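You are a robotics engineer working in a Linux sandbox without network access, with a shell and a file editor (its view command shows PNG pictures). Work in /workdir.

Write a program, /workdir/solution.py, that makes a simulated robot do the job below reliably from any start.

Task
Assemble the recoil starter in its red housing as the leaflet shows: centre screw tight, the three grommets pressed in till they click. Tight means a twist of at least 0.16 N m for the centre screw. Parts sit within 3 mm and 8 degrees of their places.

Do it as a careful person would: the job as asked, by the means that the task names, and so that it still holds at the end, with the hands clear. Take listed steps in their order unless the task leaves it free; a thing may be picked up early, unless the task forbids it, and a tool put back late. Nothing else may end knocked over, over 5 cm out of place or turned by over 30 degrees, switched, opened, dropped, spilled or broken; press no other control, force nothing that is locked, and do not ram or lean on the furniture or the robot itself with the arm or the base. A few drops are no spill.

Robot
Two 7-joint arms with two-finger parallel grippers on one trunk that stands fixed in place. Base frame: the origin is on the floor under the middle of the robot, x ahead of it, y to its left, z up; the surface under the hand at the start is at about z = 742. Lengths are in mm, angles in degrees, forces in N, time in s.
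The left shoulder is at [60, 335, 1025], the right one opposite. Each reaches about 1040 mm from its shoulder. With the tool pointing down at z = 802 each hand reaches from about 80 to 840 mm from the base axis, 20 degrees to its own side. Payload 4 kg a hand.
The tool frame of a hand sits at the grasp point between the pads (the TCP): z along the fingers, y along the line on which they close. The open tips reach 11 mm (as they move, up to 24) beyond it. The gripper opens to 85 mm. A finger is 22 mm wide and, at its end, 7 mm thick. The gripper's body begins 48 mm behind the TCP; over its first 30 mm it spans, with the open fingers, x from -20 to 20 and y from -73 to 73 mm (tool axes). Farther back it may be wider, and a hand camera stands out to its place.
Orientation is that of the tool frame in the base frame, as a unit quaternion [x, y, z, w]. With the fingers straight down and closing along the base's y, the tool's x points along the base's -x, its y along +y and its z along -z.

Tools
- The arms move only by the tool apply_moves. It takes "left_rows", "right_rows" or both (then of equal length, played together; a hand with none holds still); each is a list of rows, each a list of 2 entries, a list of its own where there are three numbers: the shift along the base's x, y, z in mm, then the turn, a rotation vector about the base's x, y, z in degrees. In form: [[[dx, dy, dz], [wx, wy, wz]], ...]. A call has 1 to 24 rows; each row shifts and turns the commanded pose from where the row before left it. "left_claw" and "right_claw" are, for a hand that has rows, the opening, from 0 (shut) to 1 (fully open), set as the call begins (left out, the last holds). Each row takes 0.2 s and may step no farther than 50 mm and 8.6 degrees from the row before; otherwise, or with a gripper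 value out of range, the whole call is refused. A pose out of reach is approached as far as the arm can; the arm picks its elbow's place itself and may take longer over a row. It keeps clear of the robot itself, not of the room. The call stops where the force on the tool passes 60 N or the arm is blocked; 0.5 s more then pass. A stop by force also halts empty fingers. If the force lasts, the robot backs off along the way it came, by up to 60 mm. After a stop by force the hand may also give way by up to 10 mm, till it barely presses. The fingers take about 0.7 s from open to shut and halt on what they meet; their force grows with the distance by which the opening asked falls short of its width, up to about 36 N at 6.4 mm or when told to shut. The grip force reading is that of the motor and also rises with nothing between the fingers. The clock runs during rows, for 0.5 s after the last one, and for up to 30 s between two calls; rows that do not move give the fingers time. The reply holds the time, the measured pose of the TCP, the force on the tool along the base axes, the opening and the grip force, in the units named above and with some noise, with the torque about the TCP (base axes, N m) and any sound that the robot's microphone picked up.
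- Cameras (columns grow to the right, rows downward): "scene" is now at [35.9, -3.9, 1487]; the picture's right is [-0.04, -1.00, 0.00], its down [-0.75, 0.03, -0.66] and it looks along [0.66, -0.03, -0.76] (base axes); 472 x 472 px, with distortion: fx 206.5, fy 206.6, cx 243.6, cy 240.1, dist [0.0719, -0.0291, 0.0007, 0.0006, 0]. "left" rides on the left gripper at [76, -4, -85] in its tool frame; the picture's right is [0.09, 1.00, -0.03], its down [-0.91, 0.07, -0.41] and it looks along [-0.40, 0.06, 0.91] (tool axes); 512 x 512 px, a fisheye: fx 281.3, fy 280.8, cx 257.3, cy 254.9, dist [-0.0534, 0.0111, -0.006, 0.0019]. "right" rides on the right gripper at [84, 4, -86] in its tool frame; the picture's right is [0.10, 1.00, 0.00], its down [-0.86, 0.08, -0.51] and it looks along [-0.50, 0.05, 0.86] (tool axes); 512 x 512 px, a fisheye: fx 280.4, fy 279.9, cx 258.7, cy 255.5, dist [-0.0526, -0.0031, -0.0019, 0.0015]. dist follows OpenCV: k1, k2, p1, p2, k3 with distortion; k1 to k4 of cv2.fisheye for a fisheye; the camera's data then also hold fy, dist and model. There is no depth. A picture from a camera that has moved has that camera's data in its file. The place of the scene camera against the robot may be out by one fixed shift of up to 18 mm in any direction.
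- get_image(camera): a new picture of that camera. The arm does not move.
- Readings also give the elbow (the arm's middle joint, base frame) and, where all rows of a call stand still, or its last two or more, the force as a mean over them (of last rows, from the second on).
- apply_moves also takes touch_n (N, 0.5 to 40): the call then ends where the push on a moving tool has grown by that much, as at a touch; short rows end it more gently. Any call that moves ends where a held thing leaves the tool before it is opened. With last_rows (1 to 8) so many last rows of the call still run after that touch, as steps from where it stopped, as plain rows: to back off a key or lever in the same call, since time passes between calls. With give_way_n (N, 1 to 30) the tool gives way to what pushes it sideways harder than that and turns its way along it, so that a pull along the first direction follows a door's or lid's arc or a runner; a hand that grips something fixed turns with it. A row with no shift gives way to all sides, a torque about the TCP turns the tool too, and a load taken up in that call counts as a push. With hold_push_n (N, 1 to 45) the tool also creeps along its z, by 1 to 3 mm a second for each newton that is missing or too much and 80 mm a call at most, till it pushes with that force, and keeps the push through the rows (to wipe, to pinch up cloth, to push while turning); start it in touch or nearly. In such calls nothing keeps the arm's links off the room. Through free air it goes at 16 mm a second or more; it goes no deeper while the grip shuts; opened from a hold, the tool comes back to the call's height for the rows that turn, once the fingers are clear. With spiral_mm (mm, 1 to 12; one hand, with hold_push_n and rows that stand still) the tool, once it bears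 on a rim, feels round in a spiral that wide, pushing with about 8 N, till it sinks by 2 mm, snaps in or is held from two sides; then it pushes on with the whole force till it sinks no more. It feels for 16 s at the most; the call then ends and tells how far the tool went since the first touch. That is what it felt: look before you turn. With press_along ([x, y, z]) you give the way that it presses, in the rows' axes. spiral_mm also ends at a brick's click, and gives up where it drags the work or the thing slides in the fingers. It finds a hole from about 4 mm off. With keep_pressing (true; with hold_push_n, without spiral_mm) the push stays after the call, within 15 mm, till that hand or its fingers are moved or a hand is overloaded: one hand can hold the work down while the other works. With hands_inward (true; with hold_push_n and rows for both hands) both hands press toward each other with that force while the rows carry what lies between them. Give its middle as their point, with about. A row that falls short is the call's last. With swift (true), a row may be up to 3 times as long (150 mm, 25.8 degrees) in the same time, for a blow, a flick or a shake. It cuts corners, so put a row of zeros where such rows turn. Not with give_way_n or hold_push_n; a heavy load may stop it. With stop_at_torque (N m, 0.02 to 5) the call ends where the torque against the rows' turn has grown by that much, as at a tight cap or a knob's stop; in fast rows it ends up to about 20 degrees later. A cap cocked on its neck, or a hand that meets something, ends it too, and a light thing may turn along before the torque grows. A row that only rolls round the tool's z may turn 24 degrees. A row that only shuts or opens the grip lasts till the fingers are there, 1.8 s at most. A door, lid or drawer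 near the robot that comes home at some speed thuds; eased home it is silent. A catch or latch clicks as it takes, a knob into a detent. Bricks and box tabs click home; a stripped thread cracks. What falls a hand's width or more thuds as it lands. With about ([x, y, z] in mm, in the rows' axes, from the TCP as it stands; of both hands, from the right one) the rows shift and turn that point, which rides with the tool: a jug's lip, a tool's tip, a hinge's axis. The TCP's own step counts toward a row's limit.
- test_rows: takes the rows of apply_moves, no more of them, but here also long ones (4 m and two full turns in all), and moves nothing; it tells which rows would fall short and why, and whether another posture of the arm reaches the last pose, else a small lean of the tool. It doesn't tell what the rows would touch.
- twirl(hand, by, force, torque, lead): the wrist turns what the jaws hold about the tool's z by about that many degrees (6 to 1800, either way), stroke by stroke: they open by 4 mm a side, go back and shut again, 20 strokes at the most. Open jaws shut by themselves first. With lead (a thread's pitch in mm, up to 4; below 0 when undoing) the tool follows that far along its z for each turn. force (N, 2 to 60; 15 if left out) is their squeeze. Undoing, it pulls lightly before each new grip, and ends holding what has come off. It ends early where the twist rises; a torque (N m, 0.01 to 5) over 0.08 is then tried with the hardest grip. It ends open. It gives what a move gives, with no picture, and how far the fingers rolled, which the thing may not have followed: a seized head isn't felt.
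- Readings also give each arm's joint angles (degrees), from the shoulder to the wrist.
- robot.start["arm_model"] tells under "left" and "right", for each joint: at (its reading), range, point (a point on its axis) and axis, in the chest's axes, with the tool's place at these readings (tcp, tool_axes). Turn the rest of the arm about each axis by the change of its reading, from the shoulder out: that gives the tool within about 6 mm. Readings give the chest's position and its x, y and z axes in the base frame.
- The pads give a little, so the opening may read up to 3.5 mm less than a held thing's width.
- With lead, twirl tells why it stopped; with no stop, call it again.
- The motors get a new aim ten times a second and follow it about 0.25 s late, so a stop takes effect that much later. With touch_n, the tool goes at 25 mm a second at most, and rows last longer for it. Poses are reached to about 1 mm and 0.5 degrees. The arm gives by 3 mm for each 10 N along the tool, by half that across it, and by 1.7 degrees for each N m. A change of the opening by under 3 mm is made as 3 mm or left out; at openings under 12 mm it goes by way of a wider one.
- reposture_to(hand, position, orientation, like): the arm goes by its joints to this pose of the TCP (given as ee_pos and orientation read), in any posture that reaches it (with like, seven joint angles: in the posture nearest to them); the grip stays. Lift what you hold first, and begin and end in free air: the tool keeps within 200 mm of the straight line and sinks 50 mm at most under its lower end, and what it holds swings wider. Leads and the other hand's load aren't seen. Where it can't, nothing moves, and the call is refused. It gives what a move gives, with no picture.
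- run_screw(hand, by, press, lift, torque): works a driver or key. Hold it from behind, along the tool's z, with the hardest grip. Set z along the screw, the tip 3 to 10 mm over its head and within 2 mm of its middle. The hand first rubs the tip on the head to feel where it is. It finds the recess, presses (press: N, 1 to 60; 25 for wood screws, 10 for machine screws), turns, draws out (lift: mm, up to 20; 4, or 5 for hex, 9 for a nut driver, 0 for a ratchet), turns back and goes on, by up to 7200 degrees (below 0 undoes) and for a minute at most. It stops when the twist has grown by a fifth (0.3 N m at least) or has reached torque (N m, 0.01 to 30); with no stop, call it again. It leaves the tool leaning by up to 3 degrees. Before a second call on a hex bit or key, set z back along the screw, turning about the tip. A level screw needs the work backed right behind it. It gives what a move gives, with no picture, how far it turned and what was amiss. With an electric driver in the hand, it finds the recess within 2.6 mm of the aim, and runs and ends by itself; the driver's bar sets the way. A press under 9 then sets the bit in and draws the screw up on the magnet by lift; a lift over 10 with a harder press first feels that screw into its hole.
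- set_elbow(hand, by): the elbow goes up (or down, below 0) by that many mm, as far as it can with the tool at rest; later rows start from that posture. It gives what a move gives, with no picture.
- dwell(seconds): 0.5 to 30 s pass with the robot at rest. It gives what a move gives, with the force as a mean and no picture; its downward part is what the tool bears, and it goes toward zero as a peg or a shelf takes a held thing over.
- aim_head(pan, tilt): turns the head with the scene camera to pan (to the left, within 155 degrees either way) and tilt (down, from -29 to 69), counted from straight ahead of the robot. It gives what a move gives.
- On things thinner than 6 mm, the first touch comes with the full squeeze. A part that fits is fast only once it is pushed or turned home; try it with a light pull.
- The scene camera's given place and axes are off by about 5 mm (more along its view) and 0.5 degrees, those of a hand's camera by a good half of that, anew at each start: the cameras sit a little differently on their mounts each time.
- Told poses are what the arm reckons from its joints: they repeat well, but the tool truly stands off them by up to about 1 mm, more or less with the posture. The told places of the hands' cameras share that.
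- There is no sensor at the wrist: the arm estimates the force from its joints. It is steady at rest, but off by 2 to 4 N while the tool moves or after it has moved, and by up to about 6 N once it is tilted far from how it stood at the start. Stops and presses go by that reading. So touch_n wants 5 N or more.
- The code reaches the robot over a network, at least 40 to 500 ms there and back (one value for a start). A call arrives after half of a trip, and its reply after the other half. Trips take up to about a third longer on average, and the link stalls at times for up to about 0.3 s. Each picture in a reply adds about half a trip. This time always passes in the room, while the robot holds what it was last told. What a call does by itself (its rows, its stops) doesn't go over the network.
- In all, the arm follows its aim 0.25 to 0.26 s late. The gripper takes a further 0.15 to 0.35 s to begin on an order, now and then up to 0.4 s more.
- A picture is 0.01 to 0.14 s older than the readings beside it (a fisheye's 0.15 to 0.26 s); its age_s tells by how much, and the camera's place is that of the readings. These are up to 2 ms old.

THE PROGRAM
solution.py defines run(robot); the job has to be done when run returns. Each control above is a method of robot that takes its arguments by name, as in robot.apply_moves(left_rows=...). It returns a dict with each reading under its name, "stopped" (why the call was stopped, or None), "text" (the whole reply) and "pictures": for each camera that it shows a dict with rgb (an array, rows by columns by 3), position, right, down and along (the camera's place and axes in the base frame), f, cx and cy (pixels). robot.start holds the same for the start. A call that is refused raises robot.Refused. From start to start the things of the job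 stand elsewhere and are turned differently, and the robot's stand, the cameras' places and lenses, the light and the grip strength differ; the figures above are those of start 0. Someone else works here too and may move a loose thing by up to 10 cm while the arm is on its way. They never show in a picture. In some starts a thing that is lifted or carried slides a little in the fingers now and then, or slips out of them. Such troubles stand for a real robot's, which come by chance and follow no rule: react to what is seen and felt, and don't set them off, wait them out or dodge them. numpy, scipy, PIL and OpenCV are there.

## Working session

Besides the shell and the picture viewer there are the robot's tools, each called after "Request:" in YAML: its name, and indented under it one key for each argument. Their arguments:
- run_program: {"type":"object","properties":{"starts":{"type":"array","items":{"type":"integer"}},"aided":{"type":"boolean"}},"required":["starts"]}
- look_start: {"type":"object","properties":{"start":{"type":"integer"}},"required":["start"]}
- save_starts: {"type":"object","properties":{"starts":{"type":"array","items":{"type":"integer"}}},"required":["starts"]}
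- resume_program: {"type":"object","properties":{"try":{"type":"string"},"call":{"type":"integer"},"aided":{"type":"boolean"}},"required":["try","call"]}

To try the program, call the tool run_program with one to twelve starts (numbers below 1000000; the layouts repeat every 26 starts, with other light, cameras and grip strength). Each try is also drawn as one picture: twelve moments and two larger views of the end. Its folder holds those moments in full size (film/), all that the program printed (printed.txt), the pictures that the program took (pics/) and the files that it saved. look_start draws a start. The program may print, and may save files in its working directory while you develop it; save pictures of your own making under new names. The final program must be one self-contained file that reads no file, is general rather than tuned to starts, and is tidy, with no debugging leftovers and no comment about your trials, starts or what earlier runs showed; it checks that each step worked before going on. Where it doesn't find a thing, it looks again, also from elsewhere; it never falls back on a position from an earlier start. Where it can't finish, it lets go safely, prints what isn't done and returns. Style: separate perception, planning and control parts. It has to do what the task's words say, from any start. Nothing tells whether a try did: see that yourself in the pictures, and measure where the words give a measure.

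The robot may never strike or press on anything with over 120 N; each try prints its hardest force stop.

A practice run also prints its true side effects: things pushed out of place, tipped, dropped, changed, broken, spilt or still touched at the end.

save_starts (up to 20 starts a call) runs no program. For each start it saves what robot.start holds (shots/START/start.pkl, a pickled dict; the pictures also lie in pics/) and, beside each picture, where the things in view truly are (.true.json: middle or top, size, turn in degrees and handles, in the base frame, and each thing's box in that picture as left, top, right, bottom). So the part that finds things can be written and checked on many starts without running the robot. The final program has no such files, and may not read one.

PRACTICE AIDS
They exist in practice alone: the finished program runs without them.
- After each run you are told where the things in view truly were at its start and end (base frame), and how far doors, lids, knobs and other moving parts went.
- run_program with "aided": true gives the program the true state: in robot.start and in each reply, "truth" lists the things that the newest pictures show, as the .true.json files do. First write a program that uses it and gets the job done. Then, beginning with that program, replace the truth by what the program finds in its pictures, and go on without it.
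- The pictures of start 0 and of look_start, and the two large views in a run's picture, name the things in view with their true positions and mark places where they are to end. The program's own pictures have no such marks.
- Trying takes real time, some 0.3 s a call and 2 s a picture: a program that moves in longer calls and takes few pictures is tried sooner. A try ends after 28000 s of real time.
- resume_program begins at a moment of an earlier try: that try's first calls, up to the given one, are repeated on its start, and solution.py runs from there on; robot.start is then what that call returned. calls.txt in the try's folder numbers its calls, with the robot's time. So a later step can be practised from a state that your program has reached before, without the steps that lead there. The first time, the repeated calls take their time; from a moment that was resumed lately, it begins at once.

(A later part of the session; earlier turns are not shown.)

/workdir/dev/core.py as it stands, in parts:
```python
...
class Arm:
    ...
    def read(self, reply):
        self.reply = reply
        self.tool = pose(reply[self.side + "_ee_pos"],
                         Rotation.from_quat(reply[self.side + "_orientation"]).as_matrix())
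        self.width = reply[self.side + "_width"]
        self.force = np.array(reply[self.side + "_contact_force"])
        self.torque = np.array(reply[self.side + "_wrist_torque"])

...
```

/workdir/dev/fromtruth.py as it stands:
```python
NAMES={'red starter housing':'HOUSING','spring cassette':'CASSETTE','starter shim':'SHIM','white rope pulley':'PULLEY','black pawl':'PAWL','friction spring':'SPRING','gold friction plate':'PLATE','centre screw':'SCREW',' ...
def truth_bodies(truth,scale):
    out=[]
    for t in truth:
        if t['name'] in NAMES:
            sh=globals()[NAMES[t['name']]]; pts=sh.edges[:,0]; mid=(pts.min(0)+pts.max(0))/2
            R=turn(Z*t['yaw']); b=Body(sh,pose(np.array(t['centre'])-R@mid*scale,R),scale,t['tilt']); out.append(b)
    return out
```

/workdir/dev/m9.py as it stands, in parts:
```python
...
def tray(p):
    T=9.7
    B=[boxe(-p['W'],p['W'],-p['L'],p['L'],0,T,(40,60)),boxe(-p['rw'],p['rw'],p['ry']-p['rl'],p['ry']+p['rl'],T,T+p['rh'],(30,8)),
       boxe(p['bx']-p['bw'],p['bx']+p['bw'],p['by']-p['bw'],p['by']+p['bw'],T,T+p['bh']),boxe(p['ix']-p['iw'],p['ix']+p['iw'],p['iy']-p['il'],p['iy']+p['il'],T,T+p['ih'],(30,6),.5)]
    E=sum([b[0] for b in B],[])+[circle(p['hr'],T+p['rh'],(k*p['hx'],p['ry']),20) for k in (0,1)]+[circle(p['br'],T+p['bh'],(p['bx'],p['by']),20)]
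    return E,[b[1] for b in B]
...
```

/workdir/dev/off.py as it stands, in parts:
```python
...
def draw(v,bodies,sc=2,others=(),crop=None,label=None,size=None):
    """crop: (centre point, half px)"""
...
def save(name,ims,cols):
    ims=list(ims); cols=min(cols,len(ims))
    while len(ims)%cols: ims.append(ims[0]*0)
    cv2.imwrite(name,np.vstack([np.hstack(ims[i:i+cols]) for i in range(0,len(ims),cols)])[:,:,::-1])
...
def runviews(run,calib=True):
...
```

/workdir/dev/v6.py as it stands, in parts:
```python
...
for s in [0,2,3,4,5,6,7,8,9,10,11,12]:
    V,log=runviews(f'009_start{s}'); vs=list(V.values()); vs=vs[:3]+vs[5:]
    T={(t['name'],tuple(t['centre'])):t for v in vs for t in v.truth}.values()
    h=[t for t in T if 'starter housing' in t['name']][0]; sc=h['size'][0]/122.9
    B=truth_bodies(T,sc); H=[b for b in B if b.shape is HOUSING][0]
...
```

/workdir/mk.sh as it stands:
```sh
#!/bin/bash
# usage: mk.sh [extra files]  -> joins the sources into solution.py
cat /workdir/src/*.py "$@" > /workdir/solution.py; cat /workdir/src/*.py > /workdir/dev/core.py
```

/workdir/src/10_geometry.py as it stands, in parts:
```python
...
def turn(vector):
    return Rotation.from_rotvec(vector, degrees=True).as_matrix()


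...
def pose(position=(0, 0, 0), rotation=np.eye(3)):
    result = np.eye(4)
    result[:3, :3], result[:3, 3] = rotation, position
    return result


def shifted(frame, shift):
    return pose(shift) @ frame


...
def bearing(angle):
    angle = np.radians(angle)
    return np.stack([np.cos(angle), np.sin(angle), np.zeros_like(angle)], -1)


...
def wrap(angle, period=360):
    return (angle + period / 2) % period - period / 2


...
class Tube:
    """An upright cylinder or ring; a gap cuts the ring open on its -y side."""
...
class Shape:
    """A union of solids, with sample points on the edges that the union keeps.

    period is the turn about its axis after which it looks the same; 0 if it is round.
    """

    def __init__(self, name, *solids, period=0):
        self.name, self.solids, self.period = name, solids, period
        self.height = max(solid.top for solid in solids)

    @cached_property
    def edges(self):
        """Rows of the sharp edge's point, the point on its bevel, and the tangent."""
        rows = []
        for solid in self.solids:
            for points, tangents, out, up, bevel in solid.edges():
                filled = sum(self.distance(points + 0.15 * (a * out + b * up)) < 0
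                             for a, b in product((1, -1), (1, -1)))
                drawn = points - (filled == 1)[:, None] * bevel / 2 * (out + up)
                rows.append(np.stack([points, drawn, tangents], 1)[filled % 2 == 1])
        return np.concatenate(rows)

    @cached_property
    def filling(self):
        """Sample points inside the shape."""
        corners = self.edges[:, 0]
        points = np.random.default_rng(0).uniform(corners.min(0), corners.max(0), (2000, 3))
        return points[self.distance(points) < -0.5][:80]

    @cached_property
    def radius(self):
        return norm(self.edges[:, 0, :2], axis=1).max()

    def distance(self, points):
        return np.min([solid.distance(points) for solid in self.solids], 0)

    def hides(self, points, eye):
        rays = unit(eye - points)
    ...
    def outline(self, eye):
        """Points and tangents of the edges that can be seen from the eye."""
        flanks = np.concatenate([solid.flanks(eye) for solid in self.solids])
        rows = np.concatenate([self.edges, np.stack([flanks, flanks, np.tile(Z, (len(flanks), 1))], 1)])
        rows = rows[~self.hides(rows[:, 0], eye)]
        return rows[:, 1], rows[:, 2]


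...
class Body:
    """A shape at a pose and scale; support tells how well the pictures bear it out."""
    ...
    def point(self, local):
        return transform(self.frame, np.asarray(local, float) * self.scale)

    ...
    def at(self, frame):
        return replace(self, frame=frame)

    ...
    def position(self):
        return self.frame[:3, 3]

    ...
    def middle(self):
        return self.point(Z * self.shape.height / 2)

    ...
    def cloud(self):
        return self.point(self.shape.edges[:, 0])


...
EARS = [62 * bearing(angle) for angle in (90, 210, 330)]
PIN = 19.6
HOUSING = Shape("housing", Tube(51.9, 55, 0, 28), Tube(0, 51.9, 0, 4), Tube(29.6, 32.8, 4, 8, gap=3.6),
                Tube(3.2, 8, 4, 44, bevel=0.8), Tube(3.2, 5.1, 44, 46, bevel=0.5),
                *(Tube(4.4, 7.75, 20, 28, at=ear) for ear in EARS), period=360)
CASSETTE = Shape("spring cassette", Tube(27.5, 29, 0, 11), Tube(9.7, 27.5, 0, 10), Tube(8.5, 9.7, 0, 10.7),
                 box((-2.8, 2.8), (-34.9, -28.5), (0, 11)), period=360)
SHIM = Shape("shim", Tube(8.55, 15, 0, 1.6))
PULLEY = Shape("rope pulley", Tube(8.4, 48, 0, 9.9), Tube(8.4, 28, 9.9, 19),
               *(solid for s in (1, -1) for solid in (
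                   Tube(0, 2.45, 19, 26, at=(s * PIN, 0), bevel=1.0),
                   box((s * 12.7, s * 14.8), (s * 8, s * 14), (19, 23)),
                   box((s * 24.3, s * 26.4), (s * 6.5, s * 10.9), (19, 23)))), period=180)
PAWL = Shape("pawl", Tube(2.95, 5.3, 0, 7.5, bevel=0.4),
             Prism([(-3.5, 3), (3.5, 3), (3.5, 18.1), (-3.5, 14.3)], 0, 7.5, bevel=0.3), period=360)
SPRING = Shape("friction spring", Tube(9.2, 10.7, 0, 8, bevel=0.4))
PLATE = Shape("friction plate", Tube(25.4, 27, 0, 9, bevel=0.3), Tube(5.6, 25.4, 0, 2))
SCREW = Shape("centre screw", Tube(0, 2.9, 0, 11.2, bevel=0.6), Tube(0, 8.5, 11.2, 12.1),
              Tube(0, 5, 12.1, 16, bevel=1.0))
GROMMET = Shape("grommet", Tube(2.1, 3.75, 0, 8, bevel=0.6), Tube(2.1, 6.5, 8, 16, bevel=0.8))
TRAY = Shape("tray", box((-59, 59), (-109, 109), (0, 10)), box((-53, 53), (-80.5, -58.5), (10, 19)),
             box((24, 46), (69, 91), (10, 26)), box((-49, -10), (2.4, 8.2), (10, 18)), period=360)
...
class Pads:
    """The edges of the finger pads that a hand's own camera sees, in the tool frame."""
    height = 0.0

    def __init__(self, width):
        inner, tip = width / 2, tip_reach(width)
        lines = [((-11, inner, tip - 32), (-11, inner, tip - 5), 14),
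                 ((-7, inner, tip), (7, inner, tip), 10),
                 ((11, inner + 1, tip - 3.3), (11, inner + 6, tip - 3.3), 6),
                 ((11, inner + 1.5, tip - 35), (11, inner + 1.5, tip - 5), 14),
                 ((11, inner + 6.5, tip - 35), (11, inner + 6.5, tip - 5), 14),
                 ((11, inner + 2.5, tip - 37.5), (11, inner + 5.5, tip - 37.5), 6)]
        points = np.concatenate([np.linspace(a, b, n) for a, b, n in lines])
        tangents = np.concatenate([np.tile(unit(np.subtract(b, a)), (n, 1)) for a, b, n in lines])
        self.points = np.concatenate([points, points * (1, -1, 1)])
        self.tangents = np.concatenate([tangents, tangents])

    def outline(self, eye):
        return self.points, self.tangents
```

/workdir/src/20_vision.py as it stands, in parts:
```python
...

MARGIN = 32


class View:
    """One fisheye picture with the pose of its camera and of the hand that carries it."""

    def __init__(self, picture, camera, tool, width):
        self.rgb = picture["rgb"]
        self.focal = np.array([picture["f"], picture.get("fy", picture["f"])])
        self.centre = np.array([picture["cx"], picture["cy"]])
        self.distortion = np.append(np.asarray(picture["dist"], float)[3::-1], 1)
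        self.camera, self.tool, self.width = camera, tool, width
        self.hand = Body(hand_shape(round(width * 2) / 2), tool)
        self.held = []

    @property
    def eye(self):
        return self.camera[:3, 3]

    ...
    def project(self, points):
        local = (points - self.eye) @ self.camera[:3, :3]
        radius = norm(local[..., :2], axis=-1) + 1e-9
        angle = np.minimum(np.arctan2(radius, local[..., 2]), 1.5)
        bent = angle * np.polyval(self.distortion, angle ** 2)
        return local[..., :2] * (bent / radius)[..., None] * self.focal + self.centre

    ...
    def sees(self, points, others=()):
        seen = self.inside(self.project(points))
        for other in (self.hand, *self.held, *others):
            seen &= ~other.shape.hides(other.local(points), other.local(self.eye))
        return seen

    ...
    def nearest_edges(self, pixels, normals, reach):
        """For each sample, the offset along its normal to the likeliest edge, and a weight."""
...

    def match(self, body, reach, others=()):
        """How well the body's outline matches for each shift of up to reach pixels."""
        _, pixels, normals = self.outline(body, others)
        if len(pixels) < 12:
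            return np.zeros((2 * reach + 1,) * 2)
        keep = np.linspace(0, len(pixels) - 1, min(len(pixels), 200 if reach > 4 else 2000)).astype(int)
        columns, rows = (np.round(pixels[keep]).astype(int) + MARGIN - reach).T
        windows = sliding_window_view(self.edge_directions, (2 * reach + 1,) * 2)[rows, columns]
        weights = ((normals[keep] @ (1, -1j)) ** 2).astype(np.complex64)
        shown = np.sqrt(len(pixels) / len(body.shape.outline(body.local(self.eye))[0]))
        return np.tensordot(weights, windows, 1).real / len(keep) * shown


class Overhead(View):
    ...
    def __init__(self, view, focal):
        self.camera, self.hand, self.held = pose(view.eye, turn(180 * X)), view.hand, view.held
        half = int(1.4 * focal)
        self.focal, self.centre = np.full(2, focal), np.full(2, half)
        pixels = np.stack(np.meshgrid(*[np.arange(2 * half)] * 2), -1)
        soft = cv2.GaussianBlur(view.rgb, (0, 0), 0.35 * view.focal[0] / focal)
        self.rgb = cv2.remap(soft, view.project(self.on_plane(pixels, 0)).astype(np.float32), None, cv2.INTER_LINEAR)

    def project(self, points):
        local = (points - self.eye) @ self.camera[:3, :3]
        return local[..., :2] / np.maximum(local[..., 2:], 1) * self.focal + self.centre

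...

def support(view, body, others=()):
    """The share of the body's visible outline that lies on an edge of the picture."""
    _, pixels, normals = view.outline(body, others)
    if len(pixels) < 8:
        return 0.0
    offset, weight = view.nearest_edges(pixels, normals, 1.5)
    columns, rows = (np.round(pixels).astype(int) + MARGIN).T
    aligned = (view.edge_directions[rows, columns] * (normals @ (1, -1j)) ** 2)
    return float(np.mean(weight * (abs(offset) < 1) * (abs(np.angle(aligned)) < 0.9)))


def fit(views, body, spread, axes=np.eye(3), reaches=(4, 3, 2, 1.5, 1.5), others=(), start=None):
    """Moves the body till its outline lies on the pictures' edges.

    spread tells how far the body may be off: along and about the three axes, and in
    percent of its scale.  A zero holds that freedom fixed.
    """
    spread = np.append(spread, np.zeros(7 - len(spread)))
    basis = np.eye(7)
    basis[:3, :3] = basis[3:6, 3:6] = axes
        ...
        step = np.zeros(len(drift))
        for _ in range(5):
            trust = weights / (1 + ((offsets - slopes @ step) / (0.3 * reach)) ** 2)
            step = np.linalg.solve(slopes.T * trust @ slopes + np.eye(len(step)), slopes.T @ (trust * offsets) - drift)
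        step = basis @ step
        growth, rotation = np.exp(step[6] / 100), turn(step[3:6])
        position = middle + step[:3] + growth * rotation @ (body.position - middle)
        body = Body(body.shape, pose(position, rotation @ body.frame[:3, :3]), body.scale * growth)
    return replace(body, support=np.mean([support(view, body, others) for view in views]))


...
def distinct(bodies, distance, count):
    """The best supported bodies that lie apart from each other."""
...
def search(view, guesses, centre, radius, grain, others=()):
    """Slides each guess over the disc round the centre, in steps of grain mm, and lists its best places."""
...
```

View /tmp/a.png

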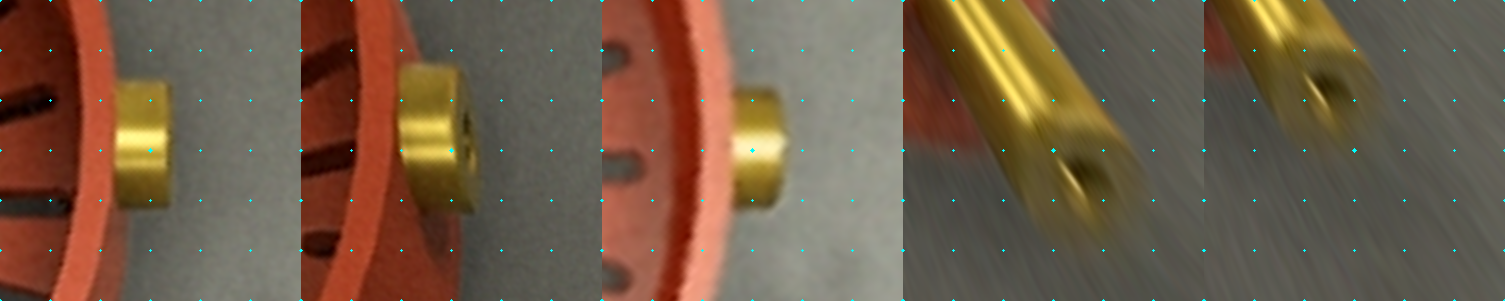

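```bash
cd /workdir && python - <<'E'
p='src/20_vision.py'; s=open(p).read()
s=s.replace('''MARGIN = 32
''','''MARGIN = 32

# The colours that a thing can show: ranges of log(red / green), log(red / blue) and brightness.
TONES = {
    "housing": ((0.35, 3), (0.3, 3), (30, 256)),
    "tray": ((-0.1, 0.55), (0.24, 1.3), (50, 256)),
    "spring cassette": ((-0.3, 0.3), (-0.4, 0.45), (0, 200)),
    "shim": ((-0.2, 0.5), (-0.1, 3), (70, 256)),
    "rope pulley": ((-0.2, 0.2), (-0.3, 0.4), (150, 256)),
    "pawl": ((-0.3, 0.3), (-0.4, 0.45), (0, 140)),
    "friction spring": ((-0.3, 0.35), (-0.4, 0.5), (30, 256)),
    "friction plate": ((-0.2, 0.3), (-0.05, 1.2), (40, 256)),
    "centre screw": ((-0.3, 0.25), (-0.4, 0.38), (50, 256)),
    "grommet": ((-0.3, 0.3), (-0.4, 0.45), (0, 140)),
}
''')
s=s.replace('''    def match(self, body, reach, others=()):
        """How well the body's outline matches for each shift of up to reach pixels."""
''','''    @cached_property
    def tones(self):
        soft = np.pad(self.smooth, ((MARGIN, MARGIN), (MARGIN, MARGIN), (0, 0)))
        red, green, blue = np.moveaxis(np.log(soft + 15), 2, 0)
        return np.stack([red - green, red - blue, soft.max(2)], 2)

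    def tinted(self, body, reach=0, others=()):
        """The share of the body that shows its own colours, for each shift of up to reach pixels."""
        name = body.shape.name
        if name not in TONES:
            return 1.0
        if name not in self.masks:
            self.masks[name] = cv2.inRange(self.tones, *np.transpose(TONES[name])) > 0
        points = body.point(body.shape.filling)
        pixels = self.project(points[self.sees(points, others)])
        return windows(self.masks[name], pixels, reach).sum(0) / max(len(pixels), 1)

    def match(self, body, reach, others=()):
        """How well the body's outline and colour match, for each shift of up to reach pixels."""
''')
s=s.replace('''        columns, rows = (np.round(pixels[keep]).astype(int) + MARGIN - reach).T
        windows = sliding_window_view(self.edge_directions, (2 * reach + 1,) * 2)[rows, columns]
''','')
s=s.replace('''        return np.tensordot(weights, windows, 1).real / len(keep) * shown
''','''        agreement = np.tensordot(weights, windows(self.edge_directions, pixels[keep], reach), 1).real / len(keep)
        return agreement * shown * (0.2 + 0.8 * self.tinted(body, reach, others))
''')
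s=s.replace('''class View:''','''def windows(padded, pixels, reach):
    """The square patches of a padded picture round these pixels."""
    columns, rows = (np.round(pixels).astype(int) + MARGIN - reach).T
    return sliding_window_view(padded, (2 * reach + 1,) * 2)[rows, columns]


class View:''')
s=s.replace("        self.held = []\n","        self.held, self.masks = [], {}\n").replace("        half = int(1.4 * focal)\n","        self.masks, half = {}, int(1.4 * focal)\n")
a=s.index('def support('); b=s.index('def fit(')
s=s[:a]+'''def support(views, body, others=()):
    """The share of the body's visible outline that lies on edges, lessened if the colours are wrong."""
    hits = count = 0
    for view in views:
        _, pixels, normals = view.outline(body, others)
        if len(pixels) >= 8:
            offset, weight = view.nearest_edges(pixels, normals, 1.5)
            aligned = windows(view.edge_directions, pixels, 0).ravel() * (normals @ (1, -1j)) ** 2
            tint = min(1.0, 0.3 + np.mean(view.tinted(body, 0, others)))
            hits += tint * np.sum(weight * (abs(offset) < 1) * (abs(np.angle(aligned)) < 0.9))
            count += len(pixels)
    return hits / max(count, 30)


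'''+s[b:]
s=s.replace("support=np.mean([support(view, body, others) for view in views]))","support=support(views, body, others))")
open(p,'w').write(s)
p='src/10_geometry.py'; s=open(p).read()
s=s.replace("    height = 0.0\n",'    name, height = "pads", 0.0\n')
a=s.index('HOUSING = Shape'); b=s.index('CASSETTE = Shape')
s=s[:a]+'''RIM = Shape("housing", Tube(51.9, 55, 0, 28), *(Tube(4.4, 7.75, 20, 28, at=ear) for ear in EARS), period=120)
HOUSING = Shape("housing", *RIM.solids, Tube(0, 51.9, 0, 4), Tube(29.6, 32.8, 4, 8, gap=3.6),
                Tube(3.2, 8, 4, 44, bevel=0.8), Tube(3.2, 5.1, 44, 46, bevel=0.5), period=360)
'''+s[b:]
open(p,'w').write(s)
E
cat > src/25_scene.py <<'E'
# =============================================================================
# Perception: finding the things on the bench
# =============================================================================

GRAIN = {RIM: 2.5, TRAY: 4.0, PULLEY: 1.6, CASSETTE: 1.2, PLATE: 1.2}
FINE_GRAIN = 0.8


def resting(shape, scale, level, rotation):
    """The body over the origin, turned like this, with its lowest point at the level."""
    body = Body(shape, pose(rotation=rotation), scale)
    return body.at(shifted(body.frame, Z * (level - body.cloud[:, 2].min())))


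def nearest_views(views, point, count):
    seeing = [view for view in views if view.sees(point[None])[0]]
    return sorted(seeing, key=lambda view: norm(view.eye - point))[:count]


def spin_to_fit(views, body, angles, others=()):
    """Turns the body about its axis by the one of these angles that suits the pictures best."""
    spun = [body.at(body.frame @ pose(rotation=turn(Z * angle))) for angle in angles]
    return max(spun, key=lambda option: sum(view.match(option, 0, others).item() for view in views))


def locate(views, guesses, centre, radius, spread, count=4, others=()):
    """The likeliest places of a thing within the radius, best first."""
    shape, centre = guesses[0].shape, np.array([centre[0], centre[1], guesses[0].middle[2]])
    grain = GRAIN.get(shape, FINE_GRAIN)
    rough = [body for view in views for body in search(view, guesses, centre, radius, grain, others)]
    found = []
    for body in distinct(rough, 3 * grain, count):
        near = nearest_views(views, body.middle, 4)
        body = fit(near, body, spread, reaches=np.geomspace(2 + 1.5 * grain, 2, 5), others=others)
        if shape in (RIM, CASSETTE, PULLEY):
            body = spin_to_fit(near, body, np.arange(0, shape.period, 3.75), others)
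        found.append(fit(near, body, spread, reaches=(2.5, 2, 1.5, 1.5), others=others))
    return sorted(found, key=lambda body: -body.support)


def face_eyelet(views, rim):
    """The housing that has this rim, with its x axis through the brass eyelet."""
    def brass(frame):
        points = rim.at(frame).point(58 * bearing(np.array([-13, -11, -3, -1, 1, 3, 11, 13])) + 25 * Z)
        tones = [windows(view.tones[..., 1] - view.tones[..., 0], view.project(points), 0).ravel()
                 for view in views if view.sees(points, [rim]).all()]
        return np.mean([tone[2:6].mean() - max(tone[:2].mean(), tone[6:].mean()) for tone in tones] or 0)

    frames = [rim.frame @ pose(rotation=turn(Z * angle)) for angle in (0, 120, 240)]
    print('brass', [brass(f) for f in frames])
    return replace(rim, shape=HOUSING, frame=max(frames, key=brass))


E
./mk.sh; cd dev; cat > v8.py <<'E'
from off import *
def one(s):
    V,log=runviews(f'009_start{s}'); vs=list(V.values()); vs=vs[:3]+vs[5:]
    T={(t['name'],tuple(t['centre'])):t for v in vs for t in v.truth}.values()
    h=[t for t in T if 'starter housing' in t['name']][0]; sc=h['size'][0]/122.9
    B=truth_bodies(T,sc); H=[b for b in B if b.shape is HOUSING][0]
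    def rep(f):
        nonlocal t
        o=[]
        for b in f:
            d=[(norm(b.middle-x.middle),wrap(b.yaw-x.yaw,b.shape.period) if b.shape.period else b.tilt-x.support) for x in B if x.shape.name==b.shape.name]
            d=min(d) if d else (99,0)
            o.append(f'{b.support:.2f}'+(f'({d[0]:.1f},{d[1]:.0f})' if d[0]<6 else ''))
        print(' ',f[0].shape.name[-6:],' '.join(o),f'{time.time()-t:.0f}s',end=';'); t=time.time()
    t=time.time()
    f=locate(vs[1:5],[resting(RIM,k,742,turn(Z*y)) for y in (0,40,80) for k in (.92,.98,1.04)],(600,40),300,(10,10,10,0,0,10,5),2); 
    h=face_eyelet(vs,f[0]); print(s,end=''); rep([h]); k=h.scale; z=h.position[2]
    f=locate(vs[3:6],[resting(TRAY,k,z,turn(Z*y)) for y in range(0,360,5)],h.position,280,(10,10,2,0,0,5),3); rep(f); tray=f[0]
    for sh in (CASSETTE,PULLEY,PLATE):
        rep(locate(vs[:3],[resting(sh,k,z,np.eye(3))],(600,200),330,(4,4,1.5,0,0,5),2,[h]))
    z=tray.point(Z*10)[2]; print()
    for sh,g,n,tl in ((PAWL,[(z,turn(Z*y)) for y in range(0,360,15)],4,0),(SPRING,[(z,np.eye(3))],3,2),(SCREW,[(z+d,np.eye(3)) for d in(0,4.8)],3,3),(GROMMET,[(z+.5,np.eye(3))],4,3),
                (SHIM,[(z,np.eye(3)),(z+8,np.eye(3))]+[(z,turn(tray.frame[:3,0]*a)) for a in (-26,-17,17,26)],3,8)):
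        rep(locate(vs[6:],[resting(sh,k,*x) for x in g],tray.position,130,(3,3,3 if sh is SHIM else 1.5,tl,tl,10),n,[tray,h]))
    print()
for s in sys.argv[1:]: one(s)
E
(python v8.py 0 2 3 4 5 6 > /tmp/o1 2>&1 &  python v8.py 7 8 9 10 11 12 >/tmp/o2 2>&1; wait; cat /tmp/o1 /tmp/o2) | sed 's/np.float[0-9]*//g; s/\(\.[0-9][0-9]\)[0-9]*/\1/g'
```

```text
brass [(-0.01), (0.46), (-0.00)]
0  ousing 0.72(1.4,-0) 10s;  tray 0.75 0.20 0.17 17s;  ssette 0.71(0.5,166) 0.29 8s;  pulley 0.66(0.8,0) 0.14 6s;   plate 0.76(1.6,0) 0.52 4s;
  pawl 0.69(1.5,1) 0.68(1.5,1) 0.68(1.6,1) 0.68(1.6,0) 20s;  spring 0.80(1.4,1) 0.31 0.14 1s;   screw 0.46 0.44 0.42 2s;  rommet 0.89(2.0,5) 0.88(1.3,6) 0.78(2.7,-4) 0.00 1s;  shim 0.84(1.4,3) 0.74(3.7,-4) 0.73(3.7,-5) 6s;
brass [(-0.00), (-0.00), (0.43)]
2  ousing 0.66(0.8,0) 10s;  tray 0.78 0.34 0.15 17s;  ssette 0.59(2.4,-2) 0.57(0.5,0) 8s;  pulley 0.47(1.6,1) 0.20 5s;   plate 0.65(0.2,0) 0.57 4s;
  pawl 0.84(1.6,-0) 0.84(1.6,-0) 0.80(1.9,0) 0.80(1.9,0) 19s;  spring 0.81(1.5,2) 0.49 0.20 2s;   screw 0.47 0.46 0.45 2s;  rommet 0.93(2.7,5) 0.93(0.3,3) 0.26 0.22 1s;  shim 0.94(1.8,2) 0.94(1.8,2) 0.93(1.8,2) 6s;
brass [(-0.02), (0.54), (-0.00)]
3  ousing 0.52(2.6,-0) 10s;  tray 0.74 0.37 0.28 15s;  ssette 0.65(1.2,-1) 0.01 8s;  pulley 0.59(1.2,1) 0.30 5s;   plate 0.74(1.7,0) 0.45 4s;
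  pawl 0.78(1.1,1) 0.77(1.6,1) 0.32 0.02 20s;  spring 0.82(1.1,3) 0.08 0.01 2s;   screw 0.46 0.46 0.43 2s;  rommet 0.85(2.8,-1) 0.83(2.8,0) 0.81(2.0,5) 0.26 1s;  shim 0.88(1.1,2) 0.87(1.1,2) 0.72(2.9,-9) 6s;
brass [(-0.03), (0.40), (-0.02)]
4  ousing 0.69(1.1,0) 9s;  tray 0.71 0.13 0.12 21s;  ssette 0.71(2.4,-175) 0.71(2.4,-133) 6s;  pulley 0.71(1.0,0) 0.17 5s;   plate 0.71(1.3,0) 0.44 5s;
  pawl 0.81(1.2,1) 0.81(1.2,1) 0.62(0.8,-1) 0.62(0.8,-1) 20s;  spring 0.87(1.2,1) 0.28 0.19 1s;   screw 0.47 0.44 0.41 2s;  rommet 0.90(1.8,4) 0.87(1.3,3) 0.79(1.3,6) 0.00 1s;  shim 0.87(1.0,4) 0.86(1.0,4) 0.86(1.0,4) 6s;
brass [(-0.00), (0.62), (-0.00)]
5  ousing 0.75(1.1,0) 11s;  tray 0.77 0.34 0.14 17s;  ssette 0.80(0.8,0) 0.02 7s;  pulley 0.70(0.7,0) 0.28 5s;   plate 0.80(0.9,0) 0.54 3s;
  pawl 0.87(1.0,0) 0.86(1.0,0) 0.83(1.3,1) 0.65(1.9,-2) 20s;  spring 0.90(1.0,1) 0.20 0.00 1s;   screw 0.62(1.2,1) 0.50 0.46 3s;  rommet 0.90(0.7,5) 0.90(0.9,4) 0.90(0.5,5) 0.30 1s;  shim 0.93(0.6,1) 0.92(0.6,1) 0.91(0.6,1) 6s;
brass [(-0.00), (-0.00), (0.57)]
6  ousing 0.73(0.9,-0) 11s;  tray 0.74 0.34 0.33 18s;  ssette 0.77(0.6,0) 0.77(0.6,0) 8s;  pulley 0.68(0.2,0) 0.25 5s;   plate 0.76(0.3,0) 0.46 3s;
  pawl 0.79(1.9,1) 0.78(1.7,1) 0.76(1.7,1) 0.75(1.8,1) 19s;  spring 0.83(1.1,2) 0.25 0.00 1s;   screw 0.58 0.42 0.27 3s;  rommet 0.97(0.6,1) 0.95(1.9,6) 0.89(2.2,5) 0.28 2s;  shim 0.96(1.9,-0) 0.95(1.9,-1) 0.94(1.9,-1) 6s;
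brass [(-0.00), (0.61), (-0.00)]
7  ousing 0.65(1.6,-0) 10s;  tray 0.78 0.34 0.29 18s;  ssette 0.75(1.7,-1) 0.72(1.8,-11) 8s;  pulley 0.62(1.2,1) 0.33 5s;   plate 0.73(1.6,0) 0.51 5s;
  pawl 0.86(1.3,0) 0.86(1.3,0) 0.76(2.1,0) 0.75(2.1,0) 19s;  spring 0.84(1.8,1) 0.18 0.14 2s;   screw 0.47 0.41 0.36 2s;  rommet 0.89(1.3,1) 0.89(1.7,5) 0.85(0.8,3) 0.00 1s;  shim 0.89(1.1,6) 0.88(1.2,5) 0.87(1.1,6) 5s;
brass [(-0.06), (-0.00), (-0.03)]
8  ousing 0.31 10s;  tray 0.48 0.21 0.17 18s;  ssette 0.65(2.1,-57) 0.62(2.6,1) 8s;  pulley 0.30(3.6,1) 0.27(3.1,18) 5s;   plate 0.62(1.7,0) 0.44 4s;
  pawl 0.47 0.46 0.44 0.43 19s;  spring 0.63(5.0,1) 0.53 0.21 1s;   screw 0.50 0.43 0.40 2s;  rommet 0.89 0.88 0.81 0.22 1s;  shim 0.57 0.57 0.48 5s;
brass [(-0.03), (-0.01), (0.46)]
9  ousing 0.71(1.1,-0) 11s;  tray 0.73 0.26 0.12 20s;  ssette 0.79(0.9,0) 0.79(0.9,0) 6s;  pulley 0.73(0.9,-0) 0.00 3s;   plate 0.76(0.9,0) 0.51 4s;
  pawl 0.78(2.0,0) 0.77(2.0,0) 0.74(1.1,0) 0.74(1.1,0) 20s;  spring 0.64(1.3,0) 0.46 0.36 1s;   screw 0.55 0.53 0.47 2s;  rommet 0.91(1.5,2) 0.87(3.2,6) 0.86(1.0,2) 0.29 1s;  shim 0.86(1.4,3) 0.86(1.3,3) 0.69(3.2,-10) 6s;
brass [(-0.00), (0.46), (-0.00)]
10  ousing 0.70(1.6,-0) 10s;  tray 0.70 0.24 0.23 19s;  ssette 0.74(0.9,0) 0.45 8s;  pulley 0.67(2.0,0) 0.00 4s;   plate 0.77(2.3,0) 0.49 5s;
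  pawl 0.74(1.3,-0) 0.74(1.1,-2) 0.73(1.3,-0) 0.68(1.4,-2) 19s;  spring 0.78(0.9,3) 0.33 0.23 2s;   screw 0.64(1.1,1) 0.46 0.43 2s;  rommet 0.88(0.4,4) 0.78(0.5,5) 0.77(0.4,5) 0.33 1s;  shim 0.91(1.0,2) 0.90(1.0,2) 0.90(1.0,3) 6s;
brass [(-0.01), (-0.02), (0.63)]
11  ousing 0.70(1.0,-0) 10s;  tray 0.76 0.28 0.21 19s;  ssette 0.55(1.5,0) 0.53(0.3,-2) 7s;  pulley 0.67(0.9,1) 0.61(0.8,-69) 6s;   plate 0.65(0.9,0) 0.48 5s;
  pawl 0.82(0.7,1) 0.82(0.7,1) 0.82(0.3,1) 0.82(0.3,1) 19s;  spring 0.69(0.7,4) 0.28 0.26 1s;   screw 0.49 0.42 0.34 2s;  rommet 0.93(1.7,5) 0.86(1.8,4) 0.77(2.0,2) 0.27 1s;  shim 0.92(0.6,0) 0.78(5.5,-12) 0.66(1.6,1) 6s;
brass [(-0.01), (0.48), (-0.04)]
12  ousing 0.46(2.1,1) 11s;  tray 0.50 0.20 0.18 21s;  ssette 0.55(1.0,58) 0.08 9s;  pulley 0.29(4.1,-39) 0.25 6s;   plate 0.63(1.1,0) 0.37 4s;
  pawl 0.74 0.47 0.46(5.2,0) 0.08 21s;  spring 0.83(1.0,1) 0.82(1.1,2) 0.28 1s;   screw 0.46 0.42 0.24 1s;  rommet 0.93 0.80 0.63 0.54 1s;  shim 0.97(2.2,-6) 0.56 0.50 2s;
```

```bash
cd /workdir/dev; cat > v9.py <<'E'
from off import *
ims=[]
for s in (0,4,8,12):
    V,log=runviews(f'009_start{s}'); vs=list(V.values()); vs=vs[:3]+vs[5:]
    T={(t['name'],tuple(t['centre'])):t for v in vs for t in v.truth}.values()
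    h=[t for t in T if 'starter housing' in t['name']][0]; sc=h['size'][0]/122.9
    B=truth_bodies(T,sc)
    b=[b for b in B if b.shape is CASSETTE][0]; b=fit(vs[:3],b,(3,3,1,0,0,1))
    ims+=[draw(v,[],crop=(b.middle,45),size=225) for v in vs[:3]]
    for sh in (SCREW,GROMMET):
        b=[b for b in B if b.shape is sh][0]; b=fit(vs[6:],b,(3,3,1,0,0,1))
        ims+=[draw(v,[b],crop=(b.middle,20),size=225,label='%.2f'%b.support) for v in vs[6:]]
save('/tmp/a.png',ims,7)
E
python v9.py
```

```text
(no output)
```

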